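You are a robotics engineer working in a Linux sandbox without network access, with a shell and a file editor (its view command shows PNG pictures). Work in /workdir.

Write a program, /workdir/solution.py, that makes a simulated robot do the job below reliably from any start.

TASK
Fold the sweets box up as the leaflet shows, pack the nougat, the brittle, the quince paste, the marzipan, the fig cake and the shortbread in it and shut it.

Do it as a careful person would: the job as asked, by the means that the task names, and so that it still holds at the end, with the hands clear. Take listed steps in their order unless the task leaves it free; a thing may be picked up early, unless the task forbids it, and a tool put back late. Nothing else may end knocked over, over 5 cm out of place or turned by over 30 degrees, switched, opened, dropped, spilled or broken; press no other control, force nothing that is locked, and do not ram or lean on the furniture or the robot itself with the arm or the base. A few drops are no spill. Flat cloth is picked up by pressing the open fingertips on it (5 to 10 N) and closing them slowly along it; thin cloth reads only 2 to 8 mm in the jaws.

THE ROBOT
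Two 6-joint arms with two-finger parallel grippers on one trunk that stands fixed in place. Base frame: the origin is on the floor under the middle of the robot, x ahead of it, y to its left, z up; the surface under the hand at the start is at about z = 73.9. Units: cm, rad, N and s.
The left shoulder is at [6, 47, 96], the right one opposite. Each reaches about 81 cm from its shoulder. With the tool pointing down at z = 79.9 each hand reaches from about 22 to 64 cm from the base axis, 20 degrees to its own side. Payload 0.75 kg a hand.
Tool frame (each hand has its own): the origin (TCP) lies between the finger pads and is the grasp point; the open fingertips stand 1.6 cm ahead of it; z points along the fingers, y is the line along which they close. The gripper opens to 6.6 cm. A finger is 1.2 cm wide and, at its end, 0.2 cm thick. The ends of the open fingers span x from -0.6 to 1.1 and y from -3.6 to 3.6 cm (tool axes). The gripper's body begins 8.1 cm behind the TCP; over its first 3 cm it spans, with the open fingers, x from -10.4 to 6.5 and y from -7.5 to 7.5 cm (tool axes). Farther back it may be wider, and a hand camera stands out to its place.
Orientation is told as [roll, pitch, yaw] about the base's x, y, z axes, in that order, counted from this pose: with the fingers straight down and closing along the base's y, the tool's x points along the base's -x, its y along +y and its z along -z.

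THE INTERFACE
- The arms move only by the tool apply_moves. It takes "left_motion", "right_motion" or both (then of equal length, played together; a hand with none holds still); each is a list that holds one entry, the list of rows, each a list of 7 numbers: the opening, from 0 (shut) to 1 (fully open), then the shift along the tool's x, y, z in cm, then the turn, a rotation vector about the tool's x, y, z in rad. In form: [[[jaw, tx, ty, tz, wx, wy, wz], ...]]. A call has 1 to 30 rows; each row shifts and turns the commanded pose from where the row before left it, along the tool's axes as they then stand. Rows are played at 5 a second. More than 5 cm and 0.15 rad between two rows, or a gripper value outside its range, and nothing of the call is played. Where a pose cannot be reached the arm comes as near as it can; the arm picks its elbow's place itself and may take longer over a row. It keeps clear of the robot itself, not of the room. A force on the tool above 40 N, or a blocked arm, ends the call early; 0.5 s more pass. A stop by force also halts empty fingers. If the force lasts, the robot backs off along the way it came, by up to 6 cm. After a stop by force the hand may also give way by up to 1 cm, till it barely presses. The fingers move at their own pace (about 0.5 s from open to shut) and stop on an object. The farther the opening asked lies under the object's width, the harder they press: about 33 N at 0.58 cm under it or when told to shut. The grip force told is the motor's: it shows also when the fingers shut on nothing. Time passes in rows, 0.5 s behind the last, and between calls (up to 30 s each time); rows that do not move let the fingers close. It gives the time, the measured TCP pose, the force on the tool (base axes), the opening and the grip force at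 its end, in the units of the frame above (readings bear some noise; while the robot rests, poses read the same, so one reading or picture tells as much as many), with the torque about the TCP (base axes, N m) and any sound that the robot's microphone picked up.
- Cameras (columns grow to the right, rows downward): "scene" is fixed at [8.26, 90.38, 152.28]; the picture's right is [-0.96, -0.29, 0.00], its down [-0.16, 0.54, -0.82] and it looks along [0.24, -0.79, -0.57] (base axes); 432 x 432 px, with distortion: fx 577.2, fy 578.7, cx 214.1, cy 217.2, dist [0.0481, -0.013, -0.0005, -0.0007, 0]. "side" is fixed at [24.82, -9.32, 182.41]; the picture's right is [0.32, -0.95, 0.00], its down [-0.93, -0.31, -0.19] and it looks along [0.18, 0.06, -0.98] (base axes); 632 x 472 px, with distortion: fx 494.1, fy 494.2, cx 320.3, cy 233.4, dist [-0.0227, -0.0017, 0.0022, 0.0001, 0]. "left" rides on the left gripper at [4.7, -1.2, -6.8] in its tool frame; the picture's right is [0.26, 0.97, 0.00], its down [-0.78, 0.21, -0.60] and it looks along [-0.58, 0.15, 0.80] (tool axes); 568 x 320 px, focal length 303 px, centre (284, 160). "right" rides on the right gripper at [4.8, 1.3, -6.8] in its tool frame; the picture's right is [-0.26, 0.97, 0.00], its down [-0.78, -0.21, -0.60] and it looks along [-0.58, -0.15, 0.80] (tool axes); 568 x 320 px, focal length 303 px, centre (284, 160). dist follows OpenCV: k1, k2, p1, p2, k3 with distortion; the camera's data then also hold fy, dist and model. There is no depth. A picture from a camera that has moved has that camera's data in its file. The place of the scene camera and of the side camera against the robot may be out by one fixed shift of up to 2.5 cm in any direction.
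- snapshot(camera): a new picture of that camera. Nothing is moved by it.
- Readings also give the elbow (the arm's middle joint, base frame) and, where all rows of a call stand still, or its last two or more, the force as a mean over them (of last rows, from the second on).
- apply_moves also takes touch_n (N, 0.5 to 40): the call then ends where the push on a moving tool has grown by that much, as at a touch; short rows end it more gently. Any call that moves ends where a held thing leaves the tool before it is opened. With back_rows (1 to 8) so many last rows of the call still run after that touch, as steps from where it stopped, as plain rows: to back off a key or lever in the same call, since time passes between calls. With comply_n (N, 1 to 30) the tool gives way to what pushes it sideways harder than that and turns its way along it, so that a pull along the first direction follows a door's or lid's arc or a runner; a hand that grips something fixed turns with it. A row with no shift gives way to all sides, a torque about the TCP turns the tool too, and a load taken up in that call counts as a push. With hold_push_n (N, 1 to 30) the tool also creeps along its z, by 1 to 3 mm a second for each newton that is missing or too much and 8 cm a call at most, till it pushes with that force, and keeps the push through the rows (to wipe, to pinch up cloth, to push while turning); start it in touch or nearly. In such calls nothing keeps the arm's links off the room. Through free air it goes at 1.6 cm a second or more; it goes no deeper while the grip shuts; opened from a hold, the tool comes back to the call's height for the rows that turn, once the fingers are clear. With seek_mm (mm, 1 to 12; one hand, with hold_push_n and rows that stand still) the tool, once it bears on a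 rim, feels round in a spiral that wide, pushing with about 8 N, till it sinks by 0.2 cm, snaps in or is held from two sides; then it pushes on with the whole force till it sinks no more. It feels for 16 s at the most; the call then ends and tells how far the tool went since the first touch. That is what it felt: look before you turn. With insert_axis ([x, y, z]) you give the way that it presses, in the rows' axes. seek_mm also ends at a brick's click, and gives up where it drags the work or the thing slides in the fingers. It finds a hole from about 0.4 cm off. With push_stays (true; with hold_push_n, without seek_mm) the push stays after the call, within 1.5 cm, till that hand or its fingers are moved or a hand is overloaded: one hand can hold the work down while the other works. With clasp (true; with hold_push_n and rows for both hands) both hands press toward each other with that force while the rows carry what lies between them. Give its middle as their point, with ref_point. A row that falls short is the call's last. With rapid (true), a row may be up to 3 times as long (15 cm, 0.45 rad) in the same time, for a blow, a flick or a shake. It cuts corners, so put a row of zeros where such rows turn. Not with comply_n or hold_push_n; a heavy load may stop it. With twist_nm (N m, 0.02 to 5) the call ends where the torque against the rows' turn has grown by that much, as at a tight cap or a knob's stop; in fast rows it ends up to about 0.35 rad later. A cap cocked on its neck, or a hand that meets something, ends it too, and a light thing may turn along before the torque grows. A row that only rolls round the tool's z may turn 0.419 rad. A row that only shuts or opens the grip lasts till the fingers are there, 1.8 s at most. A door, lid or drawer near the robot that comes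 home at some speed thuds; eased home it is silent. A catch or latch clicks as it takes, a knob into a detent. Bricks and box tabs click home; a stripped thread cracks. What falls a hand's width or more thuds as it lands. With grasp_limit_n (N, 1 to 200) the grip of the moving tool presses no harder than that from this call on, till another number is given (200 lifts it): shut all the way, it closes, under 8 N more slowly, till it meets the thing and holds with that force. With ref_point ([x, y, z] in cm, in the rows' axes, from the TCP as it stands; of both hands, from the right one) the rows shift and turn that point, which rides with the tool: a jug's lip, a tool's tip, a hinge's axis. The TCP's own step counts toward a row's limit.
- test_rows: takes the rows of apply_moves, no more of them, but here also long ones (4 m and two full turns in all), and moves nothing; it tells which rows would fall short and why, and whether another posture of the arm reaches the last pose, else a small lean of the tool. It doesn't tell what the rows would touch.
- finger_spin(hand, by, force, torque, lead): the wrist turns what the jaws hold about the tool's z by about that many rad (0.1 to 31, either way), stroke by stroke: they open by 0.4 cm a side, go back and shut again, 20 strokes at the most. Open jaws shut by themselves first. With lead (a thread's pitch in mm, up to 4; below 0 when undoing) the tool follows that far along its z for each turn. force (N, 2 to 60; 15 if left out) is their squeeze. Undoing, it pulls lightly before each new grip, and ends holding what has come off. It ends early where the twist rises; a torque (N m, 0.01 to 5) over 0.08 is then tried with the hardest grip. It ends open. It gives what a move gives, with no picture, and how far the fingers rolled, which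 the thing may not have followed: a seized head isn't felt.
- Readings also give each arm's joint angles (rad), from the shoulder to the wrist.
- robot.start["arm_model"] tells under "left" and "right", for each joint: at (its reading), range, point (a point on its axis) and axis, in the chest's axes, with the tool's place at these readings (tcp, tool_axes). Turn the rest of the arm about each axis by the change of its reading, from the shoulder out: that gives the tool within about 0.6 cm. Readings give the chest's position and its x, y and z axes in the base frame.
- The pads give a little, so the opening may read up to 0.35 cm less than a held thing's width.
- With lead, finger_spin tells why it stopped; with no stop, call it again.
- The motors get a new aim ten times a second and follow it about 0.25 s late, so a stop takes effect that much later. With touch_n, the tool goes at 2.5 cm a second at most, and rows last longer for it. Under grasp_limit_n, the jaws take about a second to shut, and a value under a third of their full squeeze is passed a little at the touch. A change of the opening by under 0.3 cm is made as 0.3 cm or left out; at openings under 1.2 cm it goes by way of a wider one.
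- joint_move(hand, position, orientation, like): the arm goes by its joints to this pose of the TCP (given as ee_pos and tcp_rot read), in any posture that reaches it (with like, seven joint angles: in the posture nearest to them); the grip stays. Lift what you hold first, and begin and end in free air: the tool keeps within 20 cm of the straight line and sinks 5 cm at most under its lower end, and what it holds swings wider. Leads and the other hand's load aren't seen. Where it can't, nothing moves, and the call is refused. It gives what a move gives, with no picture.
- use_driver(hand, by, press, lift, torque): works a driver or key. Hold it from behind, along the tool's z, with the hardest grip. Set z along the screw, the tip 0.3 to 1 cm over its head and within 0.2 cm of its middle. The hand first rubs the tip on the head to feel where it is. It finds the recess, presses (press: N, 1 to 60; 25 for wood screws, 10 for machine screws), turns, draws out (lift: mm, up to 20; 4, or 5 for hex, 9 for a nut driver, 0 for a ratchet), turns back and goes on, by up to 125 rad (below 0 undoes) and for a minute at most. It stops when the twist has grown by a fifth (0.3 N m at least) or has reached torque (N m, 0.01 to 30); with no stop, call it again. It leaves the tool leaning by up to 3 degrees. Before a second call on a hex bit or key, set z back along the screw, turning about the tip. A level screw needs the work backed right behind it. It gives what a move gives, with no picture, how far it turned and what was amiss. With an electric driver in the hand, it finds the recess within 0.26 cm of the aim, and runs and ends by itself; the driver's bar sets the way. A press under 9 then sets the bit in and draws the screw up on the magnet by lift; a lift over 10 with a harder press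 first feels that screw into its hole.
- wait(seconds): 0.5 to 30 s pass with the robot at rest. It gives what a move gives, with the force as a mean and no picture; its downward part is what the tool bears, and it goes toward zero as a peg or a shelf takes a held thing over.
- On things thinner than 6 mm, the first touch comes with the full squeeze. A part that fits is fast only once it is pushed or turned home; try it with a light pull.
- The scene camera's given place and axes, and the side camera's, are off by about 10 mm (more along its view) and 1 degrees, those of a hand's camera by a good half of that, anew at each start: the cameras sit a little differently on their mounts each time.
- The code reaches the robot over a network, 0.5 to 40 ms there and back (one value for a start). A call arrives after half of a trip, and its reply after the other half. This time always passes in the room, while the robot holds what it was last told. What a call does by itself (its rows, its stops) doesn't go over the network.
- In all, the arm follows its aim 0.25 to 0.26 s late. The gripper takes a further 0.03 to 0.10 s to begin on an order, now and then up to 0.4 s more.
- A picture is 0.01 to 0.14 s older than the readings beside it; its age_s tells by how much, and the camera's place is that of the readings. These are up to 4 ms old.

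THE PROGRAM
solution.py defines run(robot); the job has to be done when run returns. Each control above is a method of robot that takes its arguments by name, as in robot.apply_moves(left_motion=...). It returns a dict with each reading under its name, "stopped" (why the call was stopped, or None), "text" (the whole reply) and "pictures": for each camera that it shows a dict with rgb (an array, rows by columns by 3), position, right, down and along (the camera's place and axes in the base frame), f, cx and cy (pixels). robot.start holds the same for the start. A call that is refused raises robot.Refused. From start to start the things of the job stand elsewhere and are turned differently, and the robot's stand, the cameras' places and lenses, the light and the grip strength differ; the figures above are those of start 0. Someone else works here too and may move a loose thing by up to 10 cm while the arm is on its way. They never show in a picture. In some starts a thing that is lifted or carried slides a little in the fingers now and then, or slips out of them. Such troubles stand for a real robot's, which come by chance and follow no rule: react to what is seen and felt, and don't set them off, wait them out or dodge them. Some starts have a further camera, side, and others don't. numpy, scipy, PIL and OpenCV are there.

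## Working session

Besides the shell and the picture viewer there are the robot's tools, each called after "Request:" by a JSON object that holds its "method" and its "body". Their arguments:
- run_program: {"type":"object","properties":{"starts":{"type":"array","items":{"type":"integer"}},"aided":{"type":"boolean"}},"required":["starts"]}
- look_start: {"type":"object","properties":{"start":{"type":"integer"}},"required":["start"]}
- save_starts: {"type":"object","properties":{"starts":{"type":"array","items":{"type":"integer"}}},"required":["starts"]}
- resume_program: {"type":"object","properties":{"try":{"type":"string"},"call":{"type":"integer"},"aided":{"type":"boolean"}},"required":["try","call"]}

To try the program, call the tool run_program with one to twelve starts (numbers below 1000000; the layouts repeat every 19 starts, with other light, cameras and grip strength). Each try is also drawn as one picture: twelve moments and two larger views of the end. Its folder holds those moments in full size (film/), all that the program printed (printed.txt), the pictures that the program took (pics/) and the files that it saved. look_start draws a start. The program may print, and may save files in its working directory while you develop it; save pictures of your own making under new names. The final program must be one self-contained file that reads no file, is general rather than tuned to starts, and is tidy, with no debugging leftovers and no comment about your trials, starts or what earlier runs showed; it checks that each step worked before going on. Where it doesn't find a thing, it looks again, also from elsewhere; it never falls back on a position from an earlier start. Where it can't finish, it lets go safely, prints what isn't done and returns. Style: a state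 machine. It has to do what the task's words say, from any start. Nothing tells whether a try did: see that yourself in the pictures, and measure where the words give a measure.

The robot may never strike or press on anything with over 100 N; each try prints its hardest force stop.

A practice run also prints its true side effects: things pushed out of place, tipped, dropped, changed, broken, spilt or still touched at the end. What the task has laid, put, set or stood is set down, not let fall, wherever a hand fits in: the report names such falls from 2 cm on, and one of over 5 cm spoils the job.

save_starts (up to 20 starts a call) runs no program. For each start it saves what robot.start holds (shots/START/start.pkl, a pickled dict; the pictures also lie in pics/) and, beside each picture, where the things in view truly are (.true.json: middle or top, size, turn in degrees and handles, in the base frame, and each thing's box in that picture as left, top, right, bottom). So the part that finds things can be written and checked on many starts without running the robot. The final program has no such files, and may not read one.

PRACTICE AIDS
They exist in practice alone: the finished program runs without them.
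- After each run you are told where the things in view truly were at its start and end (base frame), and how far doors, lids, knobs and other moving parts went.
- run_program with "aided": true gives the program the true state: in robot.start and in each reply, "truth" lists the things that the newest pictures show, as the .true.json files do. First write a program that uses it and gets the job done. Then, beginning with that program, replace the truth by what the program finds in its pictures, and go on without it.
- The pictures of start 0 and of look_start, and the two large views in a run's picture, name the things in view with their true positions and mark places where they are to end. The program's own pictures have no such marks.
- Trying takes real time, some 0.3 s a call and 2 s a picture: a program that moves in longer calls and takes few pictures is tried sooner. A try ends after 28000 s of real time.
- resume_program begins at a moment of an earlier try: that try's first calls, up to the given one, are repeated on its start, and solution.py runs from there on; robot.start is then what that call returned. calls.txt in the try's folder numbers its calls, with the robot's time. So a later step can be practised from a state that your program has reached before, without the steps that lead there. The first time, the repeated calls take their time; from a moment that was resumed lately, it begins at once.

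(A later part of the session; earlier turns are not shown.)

```bash
cd /workdir; cat dev/job.py
```

```text
from m import *
SH=np.eye(6)[1]; O=np.zeros(3)
def loc(b,p): return (b.B.T@(p-b.c)).round(1)
def yawof(B): return deg(np.arctan2(B[1,0],B[0,0]))
def park(h):
    h.rise(14); s=1 if h.h=='left' else -1; h.jump(A([33,s*(22 if s>0 else 48),TZ+18]),R0)
class Blade:
    def __init__(s,h,P,lam=50):
        s.h=h; s.P=unit(P); s.n=s.P*cs(lam)[0]+UP*cs(lam)[1]; s.z=0
        s.R=min((lean(s.P,lam,s.n*sg) for sg in (1,-1)),key=lambda R:R[0,0])
    def at(s,t,f=O,**k):
        r=-3.47*s.n; return dict(p=A(t,float)-r,R=s.R,f=f,m=np.cross(r,f)/100,**k)
    def tip(s): p,R=s.h.pose(); return p-3.47*R[:,1]*np.sign(R[:,1]@s.n)
    def near(s,t,z=1.5):
        h=s.h
        if norm(lg(h.R.T@s.R))>.6 or norm(s.tip()-t)>12: h.hover(s.at(t),6.6,z=9)
        h.path([s.at(t+z*UP,jaw=6.6)]); h.trim()
    def land(s,t,down=2):
        s.h.path([s.at(t,n=2),s.at(t,-down*UP,n=2)]); s.z=s.tip()[2]-TZ
def place(b,goal,yaw,P=12):
    L,R=b.L,b.R; K=Blade(L,Rz(rad(25))@[0,-1,0],40); y0=yawof(b.B); G=A([*goal,TZ]); pl,pr=A([0,12.6,.3]),A([0,-22,.3])
    pos=lambda t,q:b.c+t*(G-b.c)+Rz(rad(y0+t*(yaw-y0)))@q
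    RR=lean([1,0,0],0,[0,1,0]); L.hover(K.at(pos(0,pl)),6.6); R.hover(dict(p=pos(0,pr),R=RR),0)
    b.both([K.at(pos(0,pl)+2*UP)],[dict(p=pos(0,pr)+2*UP)]); L.trim(); R.trim()
    n=int(max(norm(pos(1,q)-pos(0,q)) for q in (pl,pr))/1.5)+2
    def way(q,mk):
        fr=.42*P*unit(pos(1,q)-pos(0,q))
        return [mk(pos(0,q),0*UP,n=2),mk(pos(0,q),-P*UP,n=2)]+[mk(pos(t,q),fr-P*UP) for t in np.arange(n+1)/n]+[mk(pos(1,q),fr-P*UP,n=2),mk(pos(1,q),-P*UP),mk(pos(1,q),0*UP,n=2),mk(pos(1,q)+9*UP,0*UP)]
    b.both(way(pl,K.at),way(pr,lambda p,f,**k:dict(p=p,f=f,**k))); L.go(p=L.p+[0,10,2]); b.snap('scene'); b.snap('right'); print('place',b.state())
def press(h,p,P,**k):
    h.path([dict(p=p,n=2,**k),dict(f=-.5*P*UP,n=2)]); h.path([dict(f=-np.clip(1.5*P+4-h.force()[2],.5*P,1.4*P)*UP,n=2)])
def pin(b,u,v,P=15,tilt=20):
    h=b.R; R=lean(b.B[:,1],tilt,b.B[:,0]); R=min((R,R@Rz(np.pi)),key=lambda R:abs(h.posture(b.W(u,v,.3),R)[0][5])); p=b.W(u,v,.3+.5*cs(tilt)[1])
    h.hover(dict(p=p,R=R),6.6); h.go(p=p+4*UP); h.trim(); press(h,p,P)
def stop(b,K,E):
    d=K.P; K.near(E-d); K.land(E-d,3); K.h.path([K.at(E+.2*d,-4*UP+2*d,n=3)])
def flift(b,K,E,w,nm,N=6,top=32,down=2):
    h=K.h; d=K.P; K.near(E-1.2*d); K.land(E-1.2*d,down)
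    h.path([K.at(E+.2*d,-down*UP+2*d,n=3),K.at(E+.2*d,-down*UP+4*d,n=2)]); T=K.tip(); T-=d*max(0,(T-E)@d-.4)
    h.path([K.at(T,-down*UP+N*d,n=2)]+[K.at(T+w*(1-cs(a)[0])*d+w*cs(a)[1]*UP,N*(1-a/120)*(d*cs(a)[0]-UP*cs(a)[1])) for a in np.linspace(0,top,7)]+[{}])
    t=K.tip()-T; a=b.ang(nm,h.h); p=K.tip()
    h.path([K.at(p-.5*d,n=3),K.at(E-1.5*d+(p[2]-TZ)*UP,n=2)]); r=b.ang(nm,h.h)
    print(nm,'T',round((T-E)@d,2),round(T[2]-TZ,2),'tip',round(t@d,2),round(t[2],2),'a',a,'rest',r); return r
class Fold:
    def __init__(s,b,name,H,D,w,h=None,tau=0):
        s.b=b; s.h=h or b.R; s.name=name; s.Hl,s.Dl=H,D; s.w=w; s.tau=tau; s.set(b.c,b.B)
        s.sg=1; s.sg=1 if abs(s.h.posture(**s.at(90,2))[0][5])<np.pi/2 else -1
    def set(s,c,B): s.H=c+B@A([*s.Hl,.15]); s.D=B@A([*s.Dl,0]); return s
    def at(s,a,r,side=0,off=O,**k):
        w=-s.D*cs(a)[0]+UP*cs(a)[1]; n=s.D*cs(a)[1]+UP*cs(a)[0]
        return dict(p=s.H+r*w+side*n+off,R=frame(-w,n*s.sg)@rv([0,rad(s.tau)*s.sg,0]),**k)
def erect(b,F,P=10):
    h=F.h; I=.7*F.D+.15*UP; out=[]; at=lambda rho,o,**k:F.at(90+rho,0,-o/2-.08,I,jaw=o,**k); w=at(0,6.6)
    h.hover(w,6.6); h.go(p=w['p']+4*UP); h.trim(); press(h,w['p'],P)
    h.path([at(0,5.8),at(0,5.1),at(6,5.1),at(12,4.8),at(18,4.8),at(24,4.5),{}],grasp_limit_n=200); out.append((h.opening(),b.ang(F.name),round(h.force()[2])))
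    h.path([at(24,o) for o in (4,3.5,3,2.5,2,1.5)]+[dict(f=O,n=2),F.at(110,2.6,n=3)]); out.append((h.opening(),b.ang(F.name)))
    print('erect',*out)
def roll(b,F,top=147,hold=10,r=2.6,end=88):
    h=F.h; out=[]; ax=np.cross(UP,F.D)
    h.path([F.at(110,r,jaw=0,n=3)]); out.append((h.opening(),b.ang(F.name)))
    rr=h.path([F.at(a,r,f=-2*UP,m=ax*.4) for a in np.linspace(115,top,7)]); out.append((h.opening(),b.ang(F.name),round(h.force()[2]),rr['stopped']))
    b.last=b.r.wait(seconds=hold); out.append(b.ang(F.name))
    h.path([F.at(a,r,f=O) for a in np.linspace(top-7,end,8)]); out.append(b.ang(F.name)); print('roll',F.name,*out,b.state())
def release(b,h,jaw=4,z=9):
    for i in range(3):
        if not h.path([dict(jaw=jaw,n=3),dict(p=h.p+max(0,TZ+z-h.p[2])*UP)])['stopped']: break
def carry(b,F,goal,yaw,r=2.6):
    c0,y0=b.c.copy(),yawof(b.B); G=A([*goal,TZ]); n=int(norm(G-c0)/1.5+abs(yaw-y0)/4)+2
    F.h.path([F.set(c0+t*(G-c0),Rz(rad(y0+t*(yaw-y0)))).at(88,r,off=.4*UP) for t in np.arange(n+1)/n]); F.h.trim(1); b.snap(F.h.h); print('carry',b.state())
def prop_ear(b,sd):
    nm=('right','left')[sd>0]+' back ear'; V=b.B[:,1]; KL=Blade(b.L,-V,48); stop(b,KL,b.W(sd*13,15.77,0)); K=Blade(b.R,V,22)
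    for i in range(3):
        if flift(b,K,b.W(sd*12.5,-15.45,0),5.6,nm)>4: break
    else: raise Unreach('ear')
    z=K.z; K=Blade(b.R,V,42); W=lambda v,h:b.W(sd*12.8,v,z+h); K.near(W(-16.5,0)); K.land(W(-16.5,0),1)
    b.R.path([K.at(W(-14.5,.1),1.5*V,n=2),K.at(W(-12.2,.3),V,n=3),K.at(W(-12.2,.5))]); E=KL.tip()
    b.both([KL.at(E+1.2*V,-UP,n=2),{}],[{},K.at(W(-11.8,2.8),n=3)]); b.snap('left'); print('prop',b.truth['sweets box']['foot_top_z'],b.state())
    b.L.path([KL.at(E-3.4*V,-UP-V,n=4)]); b.R.path([K.at(W(-13,.5),n=2),K.at(W(-17.5,.7),n=3),K.at(W(-18,6))]); return KL
def sweep(b,K,sd,top=60):
    h=b.L; V=b.B[:,1]; nm=('right','left')[sd>0]+' side'; U=sd*13.6; out=[]; pin(b,sd*2.5,4); b.snap('left'); c,B=b.c+K.z*UP,b.B; W=lambda *p:c+B@p; out.append(loc(b,K.tip()))
    h.path([K.at(W(U,v,0),-d*UP-f*V) for v,f,d in ((11,1,2),(10,3,2),(8.8,4,0))],step=1); out.append((loc(b,K.tip()),b.ang(nm,'left')))
    for rng in ((10,40),(50,top)):
        h.path([K.at(W(sd*(10.15+3.6*cs(a)[0]+.5*cs(a)[1]),8.6,3.6*cs(a)[1]-.6*cs(a)[0]),-2*V+min(7,.2*a)*(UP*cs(a)[0]-.6*sd*B[:,0]*cs(a)[1]),dq=-.01*SH) for a in np.arange(rng[0],rng[1]+1,10)]); out.append((loc(b,K.tip()),h.force().round(),b.ang(nm,'left')))
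    h.path([K.at(W(sd*15.5,9,1.5),n=4),K.at(W(sd*15.5,18,5)),K.at(W(sd*14,24,10))]); a=b.ang(nm,'left'); print(nm,*out,'->',a,b.state()); b.R.rise(9); b.snap('right'); return a
def wall(b,sd): return Fold(b,('right','left')[sd>0]+' side',(sd*10.15,-3),(-sd,0),4.9)
def prop_wall(b,F,K,E,lift=6):
    d=K.P; K.near(E-1.5*d); K.land(E-1.5*d,1); F.h.path([F.at(88,2.6,off=lift*UP,n=4)]); b.snap('left'); print('lifted',b.truth['sweets box'],b.state())
    K.h.path([K.at(E+3.2*d+K.z*UP,d-UP,n=4)]); F.h.path([F.at(88,2.6,off=.5*UP,n=4)]); release(b,F.h); b.snap('right')
def raise_ear(b,sd):
    nm=('right','left')[sd>0]+' back ear'; V=b.B[:,1]; KL=Blade(b.L,-V,48); stop(b,KL,b.W(sd*13,15.77,0)); K=Blade(b.R,V,22)
    for i in range(3):
        if flift(b,K,b.W(sd*12.5,-15.45,0),5.6,nm)>4: break
    else: raise Unreach('ear')
    W=lambda v,h:b.W(sd*12.5,v,K.z+h)
    b.R.path([K.at(W(-16.7,.1),n=3),K.at(W(-16.7,0),-UP,n=2),K.at(W(-14.5,.1),1.5*V,n=2),K.at(W(-12.2,.6),2*V,n=2),K.at(W(-10.9,2.6),3*V,n=3),K.at(W(-10,3.5),3*V,n=2),{}]); a=b.ang(nm)
    b.both([KL.at(KL.tip()+2*V+UP,n=2),KL.at(KL.tip()+8*V+9*UP)],[K.at(W(-15,4)),K.at(W(-17,7))]); r=b.ang(nm); print('scoop',a,r,b.state()); return r
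def spanner(b,sd,eps,top=60,hold=2):
    h=b.R; U,V=b.B[:,0],b.B[:,1]; H=b.W(sd*10.15,0,.15); nm=('right','left')[sd>0]+' side'; out=[]
    def at(a,e,s,sg,**k):
        Q=rv(-sd*V*rad(a)); d=-V*cs(e)[0]+UP*cs(e)[1]
        return dict(p=H+Q@(sd*2.5*U-9.85*V+s*d),R=Q@frame(-d,sg*U),**k)
    e=min(eps+10,75); sg=1 if at(0,e,1,1)['R'][2,0]>0 else -1; e1=max((80,85,90,95,100),key=lambda x:h.margin([at(a,x,1,sg) for a in range(0,top+1,10)])-.002*x)
    h.path([at(0,e,7.5,sg,jaw=6.6),at(0,e,4,sg)]); h.trim(); h.path([at(0,e,1.1,sg,n=2),dict(jaw=0,n=3)]); out.append((h.opening(),b.ang(nm),b.state()))
    ax=-sd*V; h.path([at(0,e1,1.1,sg)]+[at(a,e1,1.1,sg,f=-2*UP,m=ax*.3*a/top) for a in np.linspace(7,top,8)]+[dict(n=5*hold)]); out.append((h.opening(),b.ang(nm),b.state()))
    h.path([at(a,e1,1.1,sg,f=O) for a in np.linspace(top-7,22,5)]); out.append(b.ang(nm))
    for i in range(2): h.path([dict(jaw=6.6,n=2),at(22,e1-10,7,sg)])
    r=b.ang(nm); print('spanner',e1,*out,r,b.state()); return r
def lpin(b,u,v,P=8,lam=42):
    K=Blade(b.L,-b.B[:,1],lam); t=b.W(u,v,.3); K.near(t,2.5); b.L.path([K.at(t,n=2),K.at(t,-P*UP,n=3)]); return K
def unpin(b):
    b.L.path([dict(f=O,n=2),dict(p=b.L.p+[0,6,9])])
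class Ear:
    def __init__(s,b,sd,fb):
        s.b=b; s.sd=sd; s.fb=fb; s.U,s.V=b.B[:,0],b.B[:,1]; s.H=b.W(sd*10.15,fb*9.85,.15); s.sg=1
        s.side=('right','left')[sd>0]+' side'; s.name=('right ','left ')[sd>0]+('back','front')[fb>0]+' ear'
    def at(s,a,e,r,d,tau=None,twist=0,**k):
        w=s.sd*s.U*cs(a)[0]+UP*cs(a)[1]; n=-s.sd*s.U*cs(a)[1]+UP*cs(a)[0]; E=s.fb*s.V*cs(e)[0]+n*cs(e)[1]; N=n*cs(e+twist)[0]-s.fb*s.V*cs(e+twist)[1]
        if tau is None: tau=deg(np.arctan2(E[2],w[2]))
        return dict(p=s.H+r*w+d*E,R=frame(-w*cs(tau)[0]-E*cs(tau)[1],s.sg*N),**k)
    def choose(s,h,way):
        m=[]
        for s.sg in (1,-1): m.append(h.margin(way()))
        s.sg=(1,-1)[int(np.argmax(m))]; dbg('margins',m)
def overfold(b,sd,a0,e0,top=142,hold=8):
    h=b.R; E=Ear(b,sd,-1); out=[]; t0=deg(np.arctan2(cs(a0)[0]*cs(e0)[1],cs(a0)[1])); r,d=1.4,3.0; ax=-sd*E.V
    flat=lambda:[E.at(a0+t*(88-a0),e0*(1-t),r,d,t0*(1-t),twist=-12*t) for t in np.arange(1,5)/4]
    over=lambda:[E.at(a,0,r,d,0,twist=-12*(a<115),f=-(2+6*(a-90)/50)*UP,m=ax*.4*(a-70)/70) for a in np.linspace(97,top,7)]
    turn=lambda:[E.at(88,e,2.4,3.6,0) for e in np.linspace(20,160,8)]
    E.choose(h,lambda:[E.at(a0,e0,r,d)]+flat()+over()+turn())
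    w=E.at(a0,e0,r,d); back=lambda x,**k:dict(p=w['p']-x*w['R'][:,2],R=w['R'],**k)
    h.rise(11,jaw=3.5); h.jump(**back(8)); h.path([back(5)]); h.trim(); h.path([back(0,n=3),dict(jaw=0,n=3)],grasp_limit_n=200); out.append((h.opening(),b.ang(E.name),b.ang(E.side)))
    h.path(flat()); out.append((h.opening(),b.ang(E.name),b.ang(E.side)))
    rr=h.path(over()); out.append((h.opening(),b.ang(E.name),b.ang(E.side),round(h.force()[2]),rr['stopped']))
    b.last=b.r.wait(seconds=hold)
    h.path([E.at(a,0,r,d,0,f=O) for a in np.linspace(top-7,88,8)]); h.path([dict(jaw=1.5)]); h.path([E.at(88,0,2.4,3.6,0,jaw=1.5),dict(jaw=0,n=2)]); out.append((h.opening(),b.ang(E.name),b.ang(E.side)))
    h.path(turn()+[dict(n=5)]); out.append((h.opening(),b.ang(E.name),b.ang(E.side)))
    h.path([E.at(88,e,2.4,3.6,0) for e in np.linspace(150,85,4)]); release(b,h,2.5); b.snap('right'); print('overfold',*out,b.state())
def turn_ear(b,sd,fb,a0,e0=0):
    h=b.R; E=Ear(b,sd,fb); out=[]
    turn=lambda:[E.at(a0,e,2.4,3.6,0) for e in np.linspace(e0,160,9)]
    E.choose(h,turn); h.rise(11,jaw=3.5); h.jump(**E.at(a0,e0,10,3.6,0)); h.path([E.at(a0,e0,7,3.6,0)]); h.trim(); h.path([E.at(a0,e0,2.4,3.6,0,n=3),dict(jaw=0,n=3)],grasp_limit_n=200); out.append((h.opening(),b.ang(E.name)))
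    h.path(turn()+[dict(n=5)]); out.append((h.opening(),b.ang(E.name),b.ang(E.side)))
    h.path([E.at(a0,e,2.4,3.6,0) for e in np.linspace(150,85,4)]); release(b,h,2.5); b.snap('right'); print('turn',*out,b.state())
def lift_ear(b,sd,pin,N=6,top=32,lam=12):
    h=b.R; nm=('right','left')[sd>0]+' back ear'; V=b.B[:,1]; K=Blade(h,V,lam); w=5.6
    for i in range(3):
        E=b.W(sd*12.7,-15.45,0); d=unit((pin-E)*[1,1,0]); d=d/(d@V)
        K.near(E-.65*V); K.land(E-.65*V,1); z=(K.z+.05)*UP
        h.path([K.at(E-.65*V+z),K.at(E+.5*V+z,n=3),K.at(E+.5*V+z,2*d,n=2)]); T=K.tip()
        h.path([K.at(T,N*d,n=2)]+[K.at(T+w*(1-cs(a)[0])*V+w*cs(a)[1]*UP,N*(1-a/120)*(d*cs(a)[0]-UP*cs(a)[1])) for a in np.linspace(0,top,7)]+[{}])
        t=K.tip()-T; a=b.ang(nm); p=K.tip()
        h.path([K.at(p-.5*V,n=3),K.at(E-1.5*V+(p[2]-TZ)*UP,n=2)]); r=b.ang(nm)
        print(nm,'T',round((T-E)@V,2),round(K.z,2),round(T[2]-TZ,2),'tip',round(t@V,2),round(t[2],2),'a',a,'rest',r)
        if r>6: break
    else: raise Unreach('ear')
    K=Blade(h,V,22); W=lambda v,z:b.W(sd*12.7,v,z)
    h.path([K.at(W(-16.7,.8),n=3),K.at(W(-16.6,.45),n=2)]); h.trim(1); h.path([K.at(W(-14.8,.45),n=2),K.at(W(-12.2,1.3),V,n=2),K.at(W(-10.9,3),1.5*V,n=3),K.at(W(-9.6,3.5),1.5*V,n=2),{}]); a=b.ang(nm)
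    h.path([K.at(W(-15,4)),K.at(W(-17,7))]); r=b.ang(nm); print('scoop',a,r,b.state())
    if r<35: raise Unreach('scoop')
    return r
def erect2(b,F,P=9):
    h=F.h; I=.7*F.D+.15*UP; out=[]; at=lambda rho,o,**k:F.at(90+rho,0,-o/2-.08,I,jaw=o,**k); w=at(0,6.6)
    h.hover(w,6.6); h.go(p=w['p']+4*UP); h.trim(); press(h,w['p'],P)
    h.path([at(0,5.8),at(0,5.1),at(6,5.1),at(12,4.8),at(18,4.8),at(24,4.5)]+[at(24-3*i,o) for i,o in enumerate((4,3.5,3,2.5,2))]+[dict(f=O,n=2),F.at(96,1.2,n=2),dict(jaw=0,n=10)],grasp_limit_n=200); out.append((h.opening(),b.ang(F.name)))
    release(b,h,5); r=b.ang(F.name); print('erect',*out,r,b.state()); return r
def move(b,sd,goal,yaw,a=82):
    F=wall(b,sd); h=b.R; h.hover(F.at(a,2),4); h.path([F.at(a,7)]); h.trim(); h.path([F.at(a,2,n=3),dict(jaw=0,n=3)]); carry(b,F,goal,yaw,2); release(b,h); b.snap('right')
def chain(f,S,s):
    e=lambda a:A(cs(a)); return A([10.15,.15])+4.9*e(f)+.6*e(f+S/2)+s*e(f+S)-.15*e(f+S+90),e(f+S+90)
def rpin(b,u,v,P=14,tilt=28):
    h=b.R; R=lean(b.B[:,1],tilt,b.B[:,0]); R=R if R[:,0]@b.B[:,1]>0 else R@Rz(np.pi); p=b.W(u,v,.3+.5*cs(tilt)[1])
    h.hover(dict(p=p,R=R),0,12); h.go(p=p+4*UP); h.trim(); press(h,p,P)
def enter(b,sd,goal,yaw,u=-3):
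    F=Fold(b,'',(sd*10.15,1),(-sd,0),4.9); h=b.R; h.hover(F.at(85,2),4); h.path([F.at(85,7)]); h.trim(); h.path([F.at(85,2,n=3),dict(jaw=0,n=3)]); carry(b,F,goal,yaw,2)
    V=b.B[:,1]; K=Blade(b.L,-V,48); K.near(b.W(u,23.5,0),3); h.path([F.at(88,2,off=5.5*UP,n=4)]); b.snap('left'); print('lifted',[(n,b.seen[n]['centre']) for n in ('sweets box','inner wall') if n in b.seen])
    b.L.path([K.at(b.W(u,22,1.6)),K.at(b.W(u,18,1.6),n=3)]); h.path([F.at(88,2,off=1*UP,n=4)]); release(b,h); b.snap('right'); print('enter',b.state()); return K
def curl(b,K,u=-3):
    h=b.L; V=b.B[:,1]; way=[]
    for f in (15,25,35,45,55,65,73,73,73):
        (v,z),(nv,nz)=chain(f,12,3.0); way.append(K.at(b.W(u,v,z),(2+f/60)*(nv*V+nz*UP)))
    h.path(way); b.snap('left'); print('curl',loc(b,K.tip()),h.force().round(),b.state())
    h.path([K.at(b.W(u,16,7),n=3),K.at(b.W(u,21,7),n=2),K.at(b.W(u,27,13))]); b.snap('left'); print('curl',b.state())
def crease(b,f0,goal,yaw,top=146,low=14):
    h=b.R; c,B=b.c.copy(),b.B.copy(); sg=1
    def at(fw,psi,s=1.4,pose=None,**k):
        c_,B_=pose or (c,B); V=B_[:,1]; (v,z),_=chain(fw,psi-fw,s); d=V*cs(psi)[0]+UP*cs(psi)[1]; n=-V*cs(psi)[1]+UP*cs(psi)[0]
        return dict(p=c_+B_@[0,v,z]+.15*n,R=frame(-d,sg*n),**k)
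    U=B[:,0]; rollw=lambda:[at(f0,a,m=U*.25,f=-3*UP) for a in np.linspace(70,top,10)]+[at(f,top,m=U*.35,f=-9*UP) for f in np.linspace(f0,low,3)]
    m=[]
    for sg in (1,-1): m.append(h.margin([at(f0,62)]+rollw()))
    sg=(1,-1)[int(np.argmax(m))]; dbg('margins',m)
    w=at(f0,f0+2); R=at(f0,62)['R']; h.rise(14,jaw=4.5); h.jump(w['p']-6.5*R[:,2],R); h.trim(); h.path([dict(p=w['p'],n=3),dict(jaw=0,n=4)],grasp_limit_n=200); b.snap('right'); print('grip',h.opening(),b.state())
    h.path(rollw()+[dict(n=20)]); b.snap('right'); print('rolled',h.opening(),h.force().round(),b.state())
    h.path([at(f,a,f=O) for f,a in zip(np.linspace(low,30,6),np.linspace(top-5,100,6))]); y0=yawof(B); G=A([*goal,TZ]); b.snap('right'); print('back',b.state())
    h.path([at(30,100,pose=(c+t*(G-c),Rz(rad(y0+t*(yaw-y0))))) for t in np.arange(1,9)/8]); h.trim(1); release(b,h,3,12); b.snap('right'); print('creased',b.state())
def fork(b,u=-3):
    h=b.L; V=b.B[:,1]; c,B=b.c.copy(),b.B.copy()
    def at(v,z,lam,o,fv=0,fz=0,**k):
        K=Blade(h,-V,lam); f=fv*V+fz*UP; r=o/2*K.n
        return dict(p=c+B@[u,v,z]-r,R=K.R,jaw=o,f=f,m=np.cross(r,f)/100,**k)
    h.path([at(19,10,35,4.8),at(18,6.8,35,4.8)]); h.trim()
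    for way in ([at(13,7,35,4.8,n=3),at(10.5,7.2,35,4.8,-2,-1,n=2),at(9.3,7,35,4.8,-2,-2,n=2)],[at(7.4,6.6,32,4.6,-4,-3,n=3)],[at(7,5.5,25,4.5,-3,-5,n=3)],[at(7.1,3.8,12,3.9,0,-7,n=3)],[at(7.4,2,2,3.3,0,-7,n=3)],[at(7.9,1.3,0,2.7,0,-3,n=2),at(8.6,1.2,0,1.9,0,-1,n=2),at(9.4,1.2,0,.9,0,-1,n=2),dict(jaw=0,n=5)]):
        r=h.path(way,grasp_limit_n=200); b.snap('left'); b.snap('right'); print('fork',loc(b,h.pose()[0]),h.force().round(),h.opening(),b.last['left_finger_force'],b.state(),r['stopped'],[l for l in r['text'].split('\n') if 'sound' in l or 'click' in l])
    b.snap('scene'); release(b,h,4,10); b.snap('left'); print('released',b.state())
def sounds(r): return [l for l in r['text'].split('\n') if not l.startswith(('left','right','chest','time_s')) and 'so far' not in l]
def fork(b,u=-3):
    h=b.L; V=b.B[:,1]; c,B=b.c.copy(),b.B.copy()
    def at(v,z,lam,o,fv=0,fz=0,**k):
        K=Blade(h,-V,lam); f=fv*V+fz*UP; r=(o/2+.1)*K.n
        return dict(p=c+B@[u,v,z]+r,R=K.R,jaw=o,f=f,m=np.cross(r,fz*UP)/100-np.cross(r,fv*V)/100,ramp=1,**k)
    h.path([at(19,9,44,6.6),at(18,3.4,44,6.6)]); h.trim()
    for way in ([at(13,3.4,44,6.6,n=3),at(10.8,4,44,6.6,-4,n=4)],[at(10.7,4,44,4.2,-3,-1,n=4)],[at(10.6,3.9,22,3.7,0,-8,n=4)],[at(10.5,3.2,8,3.6,1,-12,n=4)],[at(10.5,1,0,3.5,1,-12,n=4)],[at(10.5,1,0,2,0,-5,n=3),at(10.4,1,0,.9,0,-2,n=3),dict(jaw=0,n=5)]):
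        r=h.path(way,grasp_limit_n=200); b.snap('left'); b.snap('right'); print('fork',loc(b,h.pose()[0]),h.force().round(),h.opening(),b.last['left_finger_force'],b.state(),r['stopped'],sounds(r))
    b.snap('scene'); release(b,h,4,10); b.snap('left'); print('released',b.state())
class Blade(Blade):
    def __init__(s,h,P,lam=50,o=6.6): super().__init__(h,P,lam); s.o=o; s.r=o/2+.17
    def at(s,t,f=O,**k):
        r=-s.r*s.n; return dict(p=A(t,float)-r,R=s.R,f=f,m=np.cross(r,f)/100,**k)
    def tip(s): p,R=s.h.pose(); return p-s.r*R[:,1]*np.sign(R[:,1]@s.n)
    def near(s,t,z=1.5):
        h=s.h
        if norm(lg(h.R.T@s.R))>.6 or norm(s.tip()-t)>12: h.hover(s.at(t),s.o,z=9)
        h.path([s.at(t+z*UP,jaw=s.o)]); h.trim()
def lpin(b,u,v,P=12,lam=42):
    K=Blade(b.L,-b.B[:,1],lam,0); t=b.W(u,v,.3); K.near(t,2.5); b.L.path([K.at(t,n=2),K.at(t,-P*UP,n=3)]); return t
def overfold(b,sd,a0,e0,top=140,hold=5):
    h=b.R; E=Ear(b,sd,-1); out=[]; t0=deg(np.arctan2(cs(a0)[0]*cs(e0)[1],cs(a0)[1])); r,d=1.4,3.0; ax=-sd*E.V
    see=lambda t:out.append((t,h.opening(),round(h.force()[2]),b.ang(E.name),b.ang(E.side)))
    flat=lambda:[E.at(a0+t*(88-a0),e0*(1-t),r,d,t0*(1-t),twist=-12*t) for t in np.arange(1,5)/4]
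    over=lambda r,d,top:[E.at(a,0,r,d,0,twist=-12*(a<115),f=-(2+6*(a-90)/50)*UP,m=ax*.4*(a-70)/70) for a in np.linspace(97,top,6)]
    turn=lambda:[E.at(90,e,2.4,3.6,0) for e in np.linspace(20,160,8)]
    E.choose(h,lambda:[E.at(a0,e0,r,d)]+flat()+over(r,d,top)+turn())
    w=E.at(a0,e0,r,d); back=lambda x,**k:dict(p=w['p']-x*w['R'][:,2],R=w['R'],**k)
    h.rise(11,jaw=3.5); h.jump(**back(8)); h.path([back(5)]); h.trim(); h.path([back(0,n=3),dict(jaw=0,n=3)],grasp_limit_n=200); see('grip')
    h.path(flat()+over(r,d,top-6)); see('over')
    h.path([E.at(a,0,r,d,0,f=O) for a in np.linspace(top-14,80,6)]); h.path([dict(jaw=1.5)]); h.path([E.at(80,0,3.1,2.4,0,jaw=1.5,n=2),dict(jaw=0,n=2)]); see('regrip')
    h.path(over(3.1,2.4,top)); see('over'); R=h.R
    h.path([dict(E.at(a,0,3.1,2.4,0),R=R,f=-F*UP) for a,F in ((150,12),(158,16),(165,20),(165,20))]); see('press')
    b.last=b.r.wait(seconds=hold); see('held')
    h.path([dict(E.at(148,0,3.1,2.4,0),R=R,f=-5*UP,n=2)]+[E.at(a,0,3.1,2.4,0,f=O) for a in np.linspace(top-7,90,7)]); see('back'); h.path([dict(jaw=2)]); h.path([E.at(90,0,2.4,3.6,0,jaw=2,n=2),dict(jaw=0,n=2)]); see('regrip')
    h.path(turn()+[dict(n=5)]); see('turn')
    h.path([E.at(90,e,2.4,3.6,0) for e in np.linspace(150,85,4)]); release(b,h,2.5); b.snap('right'); print('overfold',*out,b.state())
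def side(b,sd):
    nm=('right','left')[sd>0]; t=lpin(b,sd*7,18.5); e=lift_ear(b,sd,t); a=spanner(b,sd,e); overfold(b,sd,a,b.ang(nm+' back ear')); turn_ear(b,sd,1,b.ang(nm+' side')); unpin(b)
def fork(b,u=-3):
    h=b.L; V=b.B[:,1]; c,B=b.c.copy(),b.B.copy()
    def at(v,z,lam,o,fv=0,fz=0,**k):
        K=Blade(h,-V,lam); f=fv*V+fz*UP; r=(o/2+.1)*K.n
        return dict(p=c+B@[u,v,z]+r,R=K.R,jaw=o,f=f,m=np.cross(r,fz*UP)/100-np.cross(r,fv*V)/100,ramp=1,**k)
    def tips():
        p,R=h.pose(); n=R[:,1]*np.sign(-R[:,1]@V)*(h.opening()/2+.1); return (B.T@(p+n-c))[1:],(B.T@(p-n-c))[1:]
    def run(way):
        r=h.path(way,grasp_limit_n=200); b.snap('left'); b.snap('scene'); t=b.truth
        print('up,low',*A(tips()).round(1),h.force().round()[1:],h.opening(),b.last['left_finger_force'],*[''.join(w[0] for w in n.split())+f"={t[n]['now']:.0f}"+'?'*(b.when[n]<b.last['time_s']-.3) for n in ('front wall','wall top','inner wall','right side','left side','right front ear','left front ear')],[s[:60] for s in sounds(r)])
    h.path([at(19,9,44,6.6),at(18,3.4,44,6.6)]); h.trim()
    run([at(13,3.4,44,6.6,n=3),at(10.6,4,44,6.6,-4,n=4)]); run([at(10.6,4,44,4.2,-3,-1,n=4)]); run([at(10.7,4.4,20,3.7,-1,-5,n=4)])
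    lam=20
    for P in (9,12,15,15,18,18,18,18):
        up,low=tips(); z=up[1]; slope=deg(np.arcsin(np.clip((5.8-z)/3,0,.9))); o=max(2.6,.6+3.1*cs(slope)[0]); lam=max(lam-5,3)
        run([at(10.7,max(1,z-.3-o*cs(lam)[1]),lam,o,0,-P,n=3)])
        if z<1.8: break
    if tips()[0][1]<2.5:
        run([at(10.5,1,0,2,0,-5,n=3)]); run([at(10.4,1,0,.9,0,-2,n=3),dict(jaw=0,n=5)])
    b.snap('scene'); release(b,h,4,10); b.snap('left'); print('released',b.state())
def fstate(b,r=None):
    b.snap('left'); b.snap('right'); t=b.truth
    print(*[f"{h.h[0]} {loc(b,h.pose()[0])} {h.force().round()}" for h in (b.L,b.R)],b.L.opening(),*[''.join(w[0] for w in n.split())+f"={t[n]['now']:.0f}"+'?'*(b.when[n]<b.last['time_s']-.3) for n in ('front wall','wall top','inner wall','right side','left side','right front ear','left front ear') if n in t],[s[:80] for s in sounds(r)] if r else '')
def thumb(b,u=6,v=11.2,lam=58):
    h=b.R; V=b.B[:,1]; K=Blade(h,V,lam,0); t=b.W(u,v,5.2)
    K.R=max((K.R,K.R@Rz(np.pi)),key=lambda R:h.margin([dict(p=t,R=R)])-R[0,0]*.2); dbg('x',K.R[:,0])
    h.jump(**K.at(t+4*UP-3*V)); h.path([K.at(t+1.8*UP)]); h.trim(); fstate(b,h.path([K.at(t,n=3),K.at(t,-4*UP,n=2)]))
    for P in (12,20,27): fstate(b,h.path([K.at(t,-P*UP,n=3)]))
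    return K,t
```

Request:
{"method": "resume_program", "body": {"try": "068_start17", "call": 446, "aided": true}}

```text
start 17: the program ran to its end; ended at 506 s after 32 calls; force stops 0; side effects: none; picture: runs/069_start17/film.png
truly, at the start (base frame, cm): sweets box middle [41.2, -15.1, 74.0], turned -179.0 degrees; nougat middle [28.4, 10.8, 74.8], turned 5.0 degrees; sweets box inside top [41.2, -15.3, 74.2], turned -179.0 degrees; brittle middle [29.3, 21.3, 74.8], turned -24.0 degrees; quince paste middle [39.0, 9.9, 74.8], turned -4.0 degrees; marzipan middle [40.4, 23.0, 74.8], turned -30.0 degrees; fig cake middle [56.7, 9.2, 74.8], turned 20.0 degrees; shortbread middle [48.5, 11.5, 74.8], turned 36.0 degrees; sweets box inner wall middle [40.9, 3.0, 74.0], turned to 0.0 degrees (shut 90.0, open 0.0); sweets box right side middle [28.6, -15.4, 74.0], turned to 0.0 degrees (shut 90.0, open 0.0); sweets box wall top middle [40.9, 0.3, 74.0], turned to -0.0 degrees (shut 90.0, open 0.0); sweets box right front ear middle [28.4, -2.6, 74.0], turned to -0.0 degrees (shut 90.0, open 0.0); sweets box front wall middle [41.0, -2.5, 74.0], turned to -0.0 degrees (shut 90.0, open 0.0); sweets box right back ear middle [28.8, -27.9, 74.0], turned to 0.0 degrees (shut 90.0, open 0.0); sweets box back wall middle [41.4, -27.8, 74.0], turned to -0.0 degrees (shut 90.0, open 0.0); sweets box left side middle [53.8, -14.9, 74.0], turned to 0.0 degrees (shut 90.0, open 0.0)
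truly, at the end (base frame, cm): sweets box middle [34.4, -13.6, 74.1], turned 179.0 degrees; nougat middle [28.4, 10.8, 74.8], turned 5.0 degrees; sweets box inside top [34.4, -13.8, 74.2], turned 179.0 degrees; brittle middle [29.3, 21.3, 74.8], turned -24.0 degrees; quince paste middle [39.0, 9.9, 74.8], turned -4.0 degrees; marzipan middle [40.4, 23.0, 74.8], turned -30.0 degrees; fig cake middle [56.7, 9.2, 74.8], turned 20.0 degrees; shortbread middle [48.5, 11.5, 74.8], turned 36.0 degrees; sweets box wall top middle [34.7, -3.8, 79.1], turned to 71.6 degrees (shut 90.0, open 0.0); sweets box inner wall middle [34.7, -4.2, 76.8], turned to 107.2 degrees (shut 90.0, open 0.0); sweets box front wall middle [34.7, -3.5, 76.5], turned to 89.8 degrees (shut 90.0, open 0.0); sweets box right front ear middle [27.4, -3.6, 76.6], turned to 89.6 degrees (shut 90.0, open 0.0); sweets box left side middle [44.6, -13.9, 76.5], turned to 88.4 degrees (shut 90.0, open 0.0); sweets box right side middle [24.2, -13.4, 76.5], turned to 88.4 degrees (shut 90.0, open 0.0); sweets box left back ear middle [41.7, -24.3, 76.6], turned to 77.2 degrees (shut 90.0, open 0.0); sweets box back wall middle [34.1, -26.3, 74.1], turned to -0.1 degrees (shut 90.0, open 0.0)
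truly, parts that move: sweets box inner wall turns from 90 (shut) to 0 (open) degrees: 0 at the start, 0 to 122 on the way, 107.2 at the end; sweets box right side turns from 90 (shut) to 0 (open) degrees: 0 at the start, 0 to 88.8 on the way, 88.4 at the end; sweets box wall top turns from 90 (shut) to 0 (open) degrees: -0 at the start, -0 to 78.2 on the way, 71.6 at the end; sweets box right front ear turns from 90 (shut) to 0 (open) degrees: -0 at the start, -0 to 90.2 on the way, 89.6 at the end; sweets box front wall turns from 90 (shut) to 0 (open) degrees: -0 at the start, -0 to 90.6 on the way, 89.8 at the end; sweets box right back ear turns from 90 (shut) to 0 (open) degrees: 0 at the start, 0 to 81.2 on the way, 81.1 at the end; sweets box back wall turns from 90 (shut) to 0 (open) degrees: -0 at the start, -0.1 to 0.2 on the way, -0.1 at the end; sweets box left side turns from 90 (shut) to 0 (open) degrees: 0 at the start, 0 to 88.8 on the way, 88.4 at the end
l [-3.3  9.6  2.5] [-4.  3.  6.] r [ 6.1 11.   5.6] [ 0. -3.  3.] 0.82 fw=90 wt=60 iw=120 rs=88 ls=88 rfe=90 lfe=90 []
l [-3.3  9.6  2.5] [-4.  6.  7.] r [ 6.1 10.7  5.1] [ 3.  2. 13.] 0.82 fw=90 wt=60 iw=120 rs=88 ls=88 rfe=90 lfe=90? []
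l [-3.3  9.6  2.5] [-6.  6.  4.] r [ 6.1 10.7  5.1] [ 6.  4. 26.] 0.85 fw=90 wt=61 iw=118 rs=88 ls=88 rfe=90 lfe=90? []
l [-3.2  9.7  2.4] [-6.  5.  2.] r [ 6.2 10.7  5. ] [ 8. 10. 35.] 0.9 fw=90 wt=67 iw=113 rs=88 ls=88 rfe=90 lfe=90? []
l [-3.1  9.8  2.2] [-3.  1.  4.] r [ 6.2 10.6  4.9] [ 8. 10. 34.] 1.38 fw=91 wt=78 iw=102 rs=89 ls=89 rfe=90 lfe=90? []
l [-3.2  9.6  2.2] [-7.  8. -1.] r [ 6.  10.7  4.9] [ 7.  6. 34.] 0.93 fw=90 wt=78 iw=102 rs=89 ls=89 rfe=90 lfe=90? []
l [-3.1  9.7  2.2] [-0. -2.  5.] r [5.7 6.8 9.7] [ 4.  3. -3.] 0.85 fw=90 wt=78 iw=102 rs=89 ls=89 rfe=90 lfe=90? []
l [-2.9 10.2  8.5] [ 1. -1. -3.] r [5.6 6.7 9.8] [ 4.  3. -4.] 3.95 fw=90 wt=72 iw=107 rs=88 ls=88 rfe=90 lfe=90? 
[34.4, -13.6, 74.1] 179.0 0 wt=72 iw=107 fw=90 rfe=90 ls=88 rs=88 lbe=77 lfe=90? rbe=81?
```

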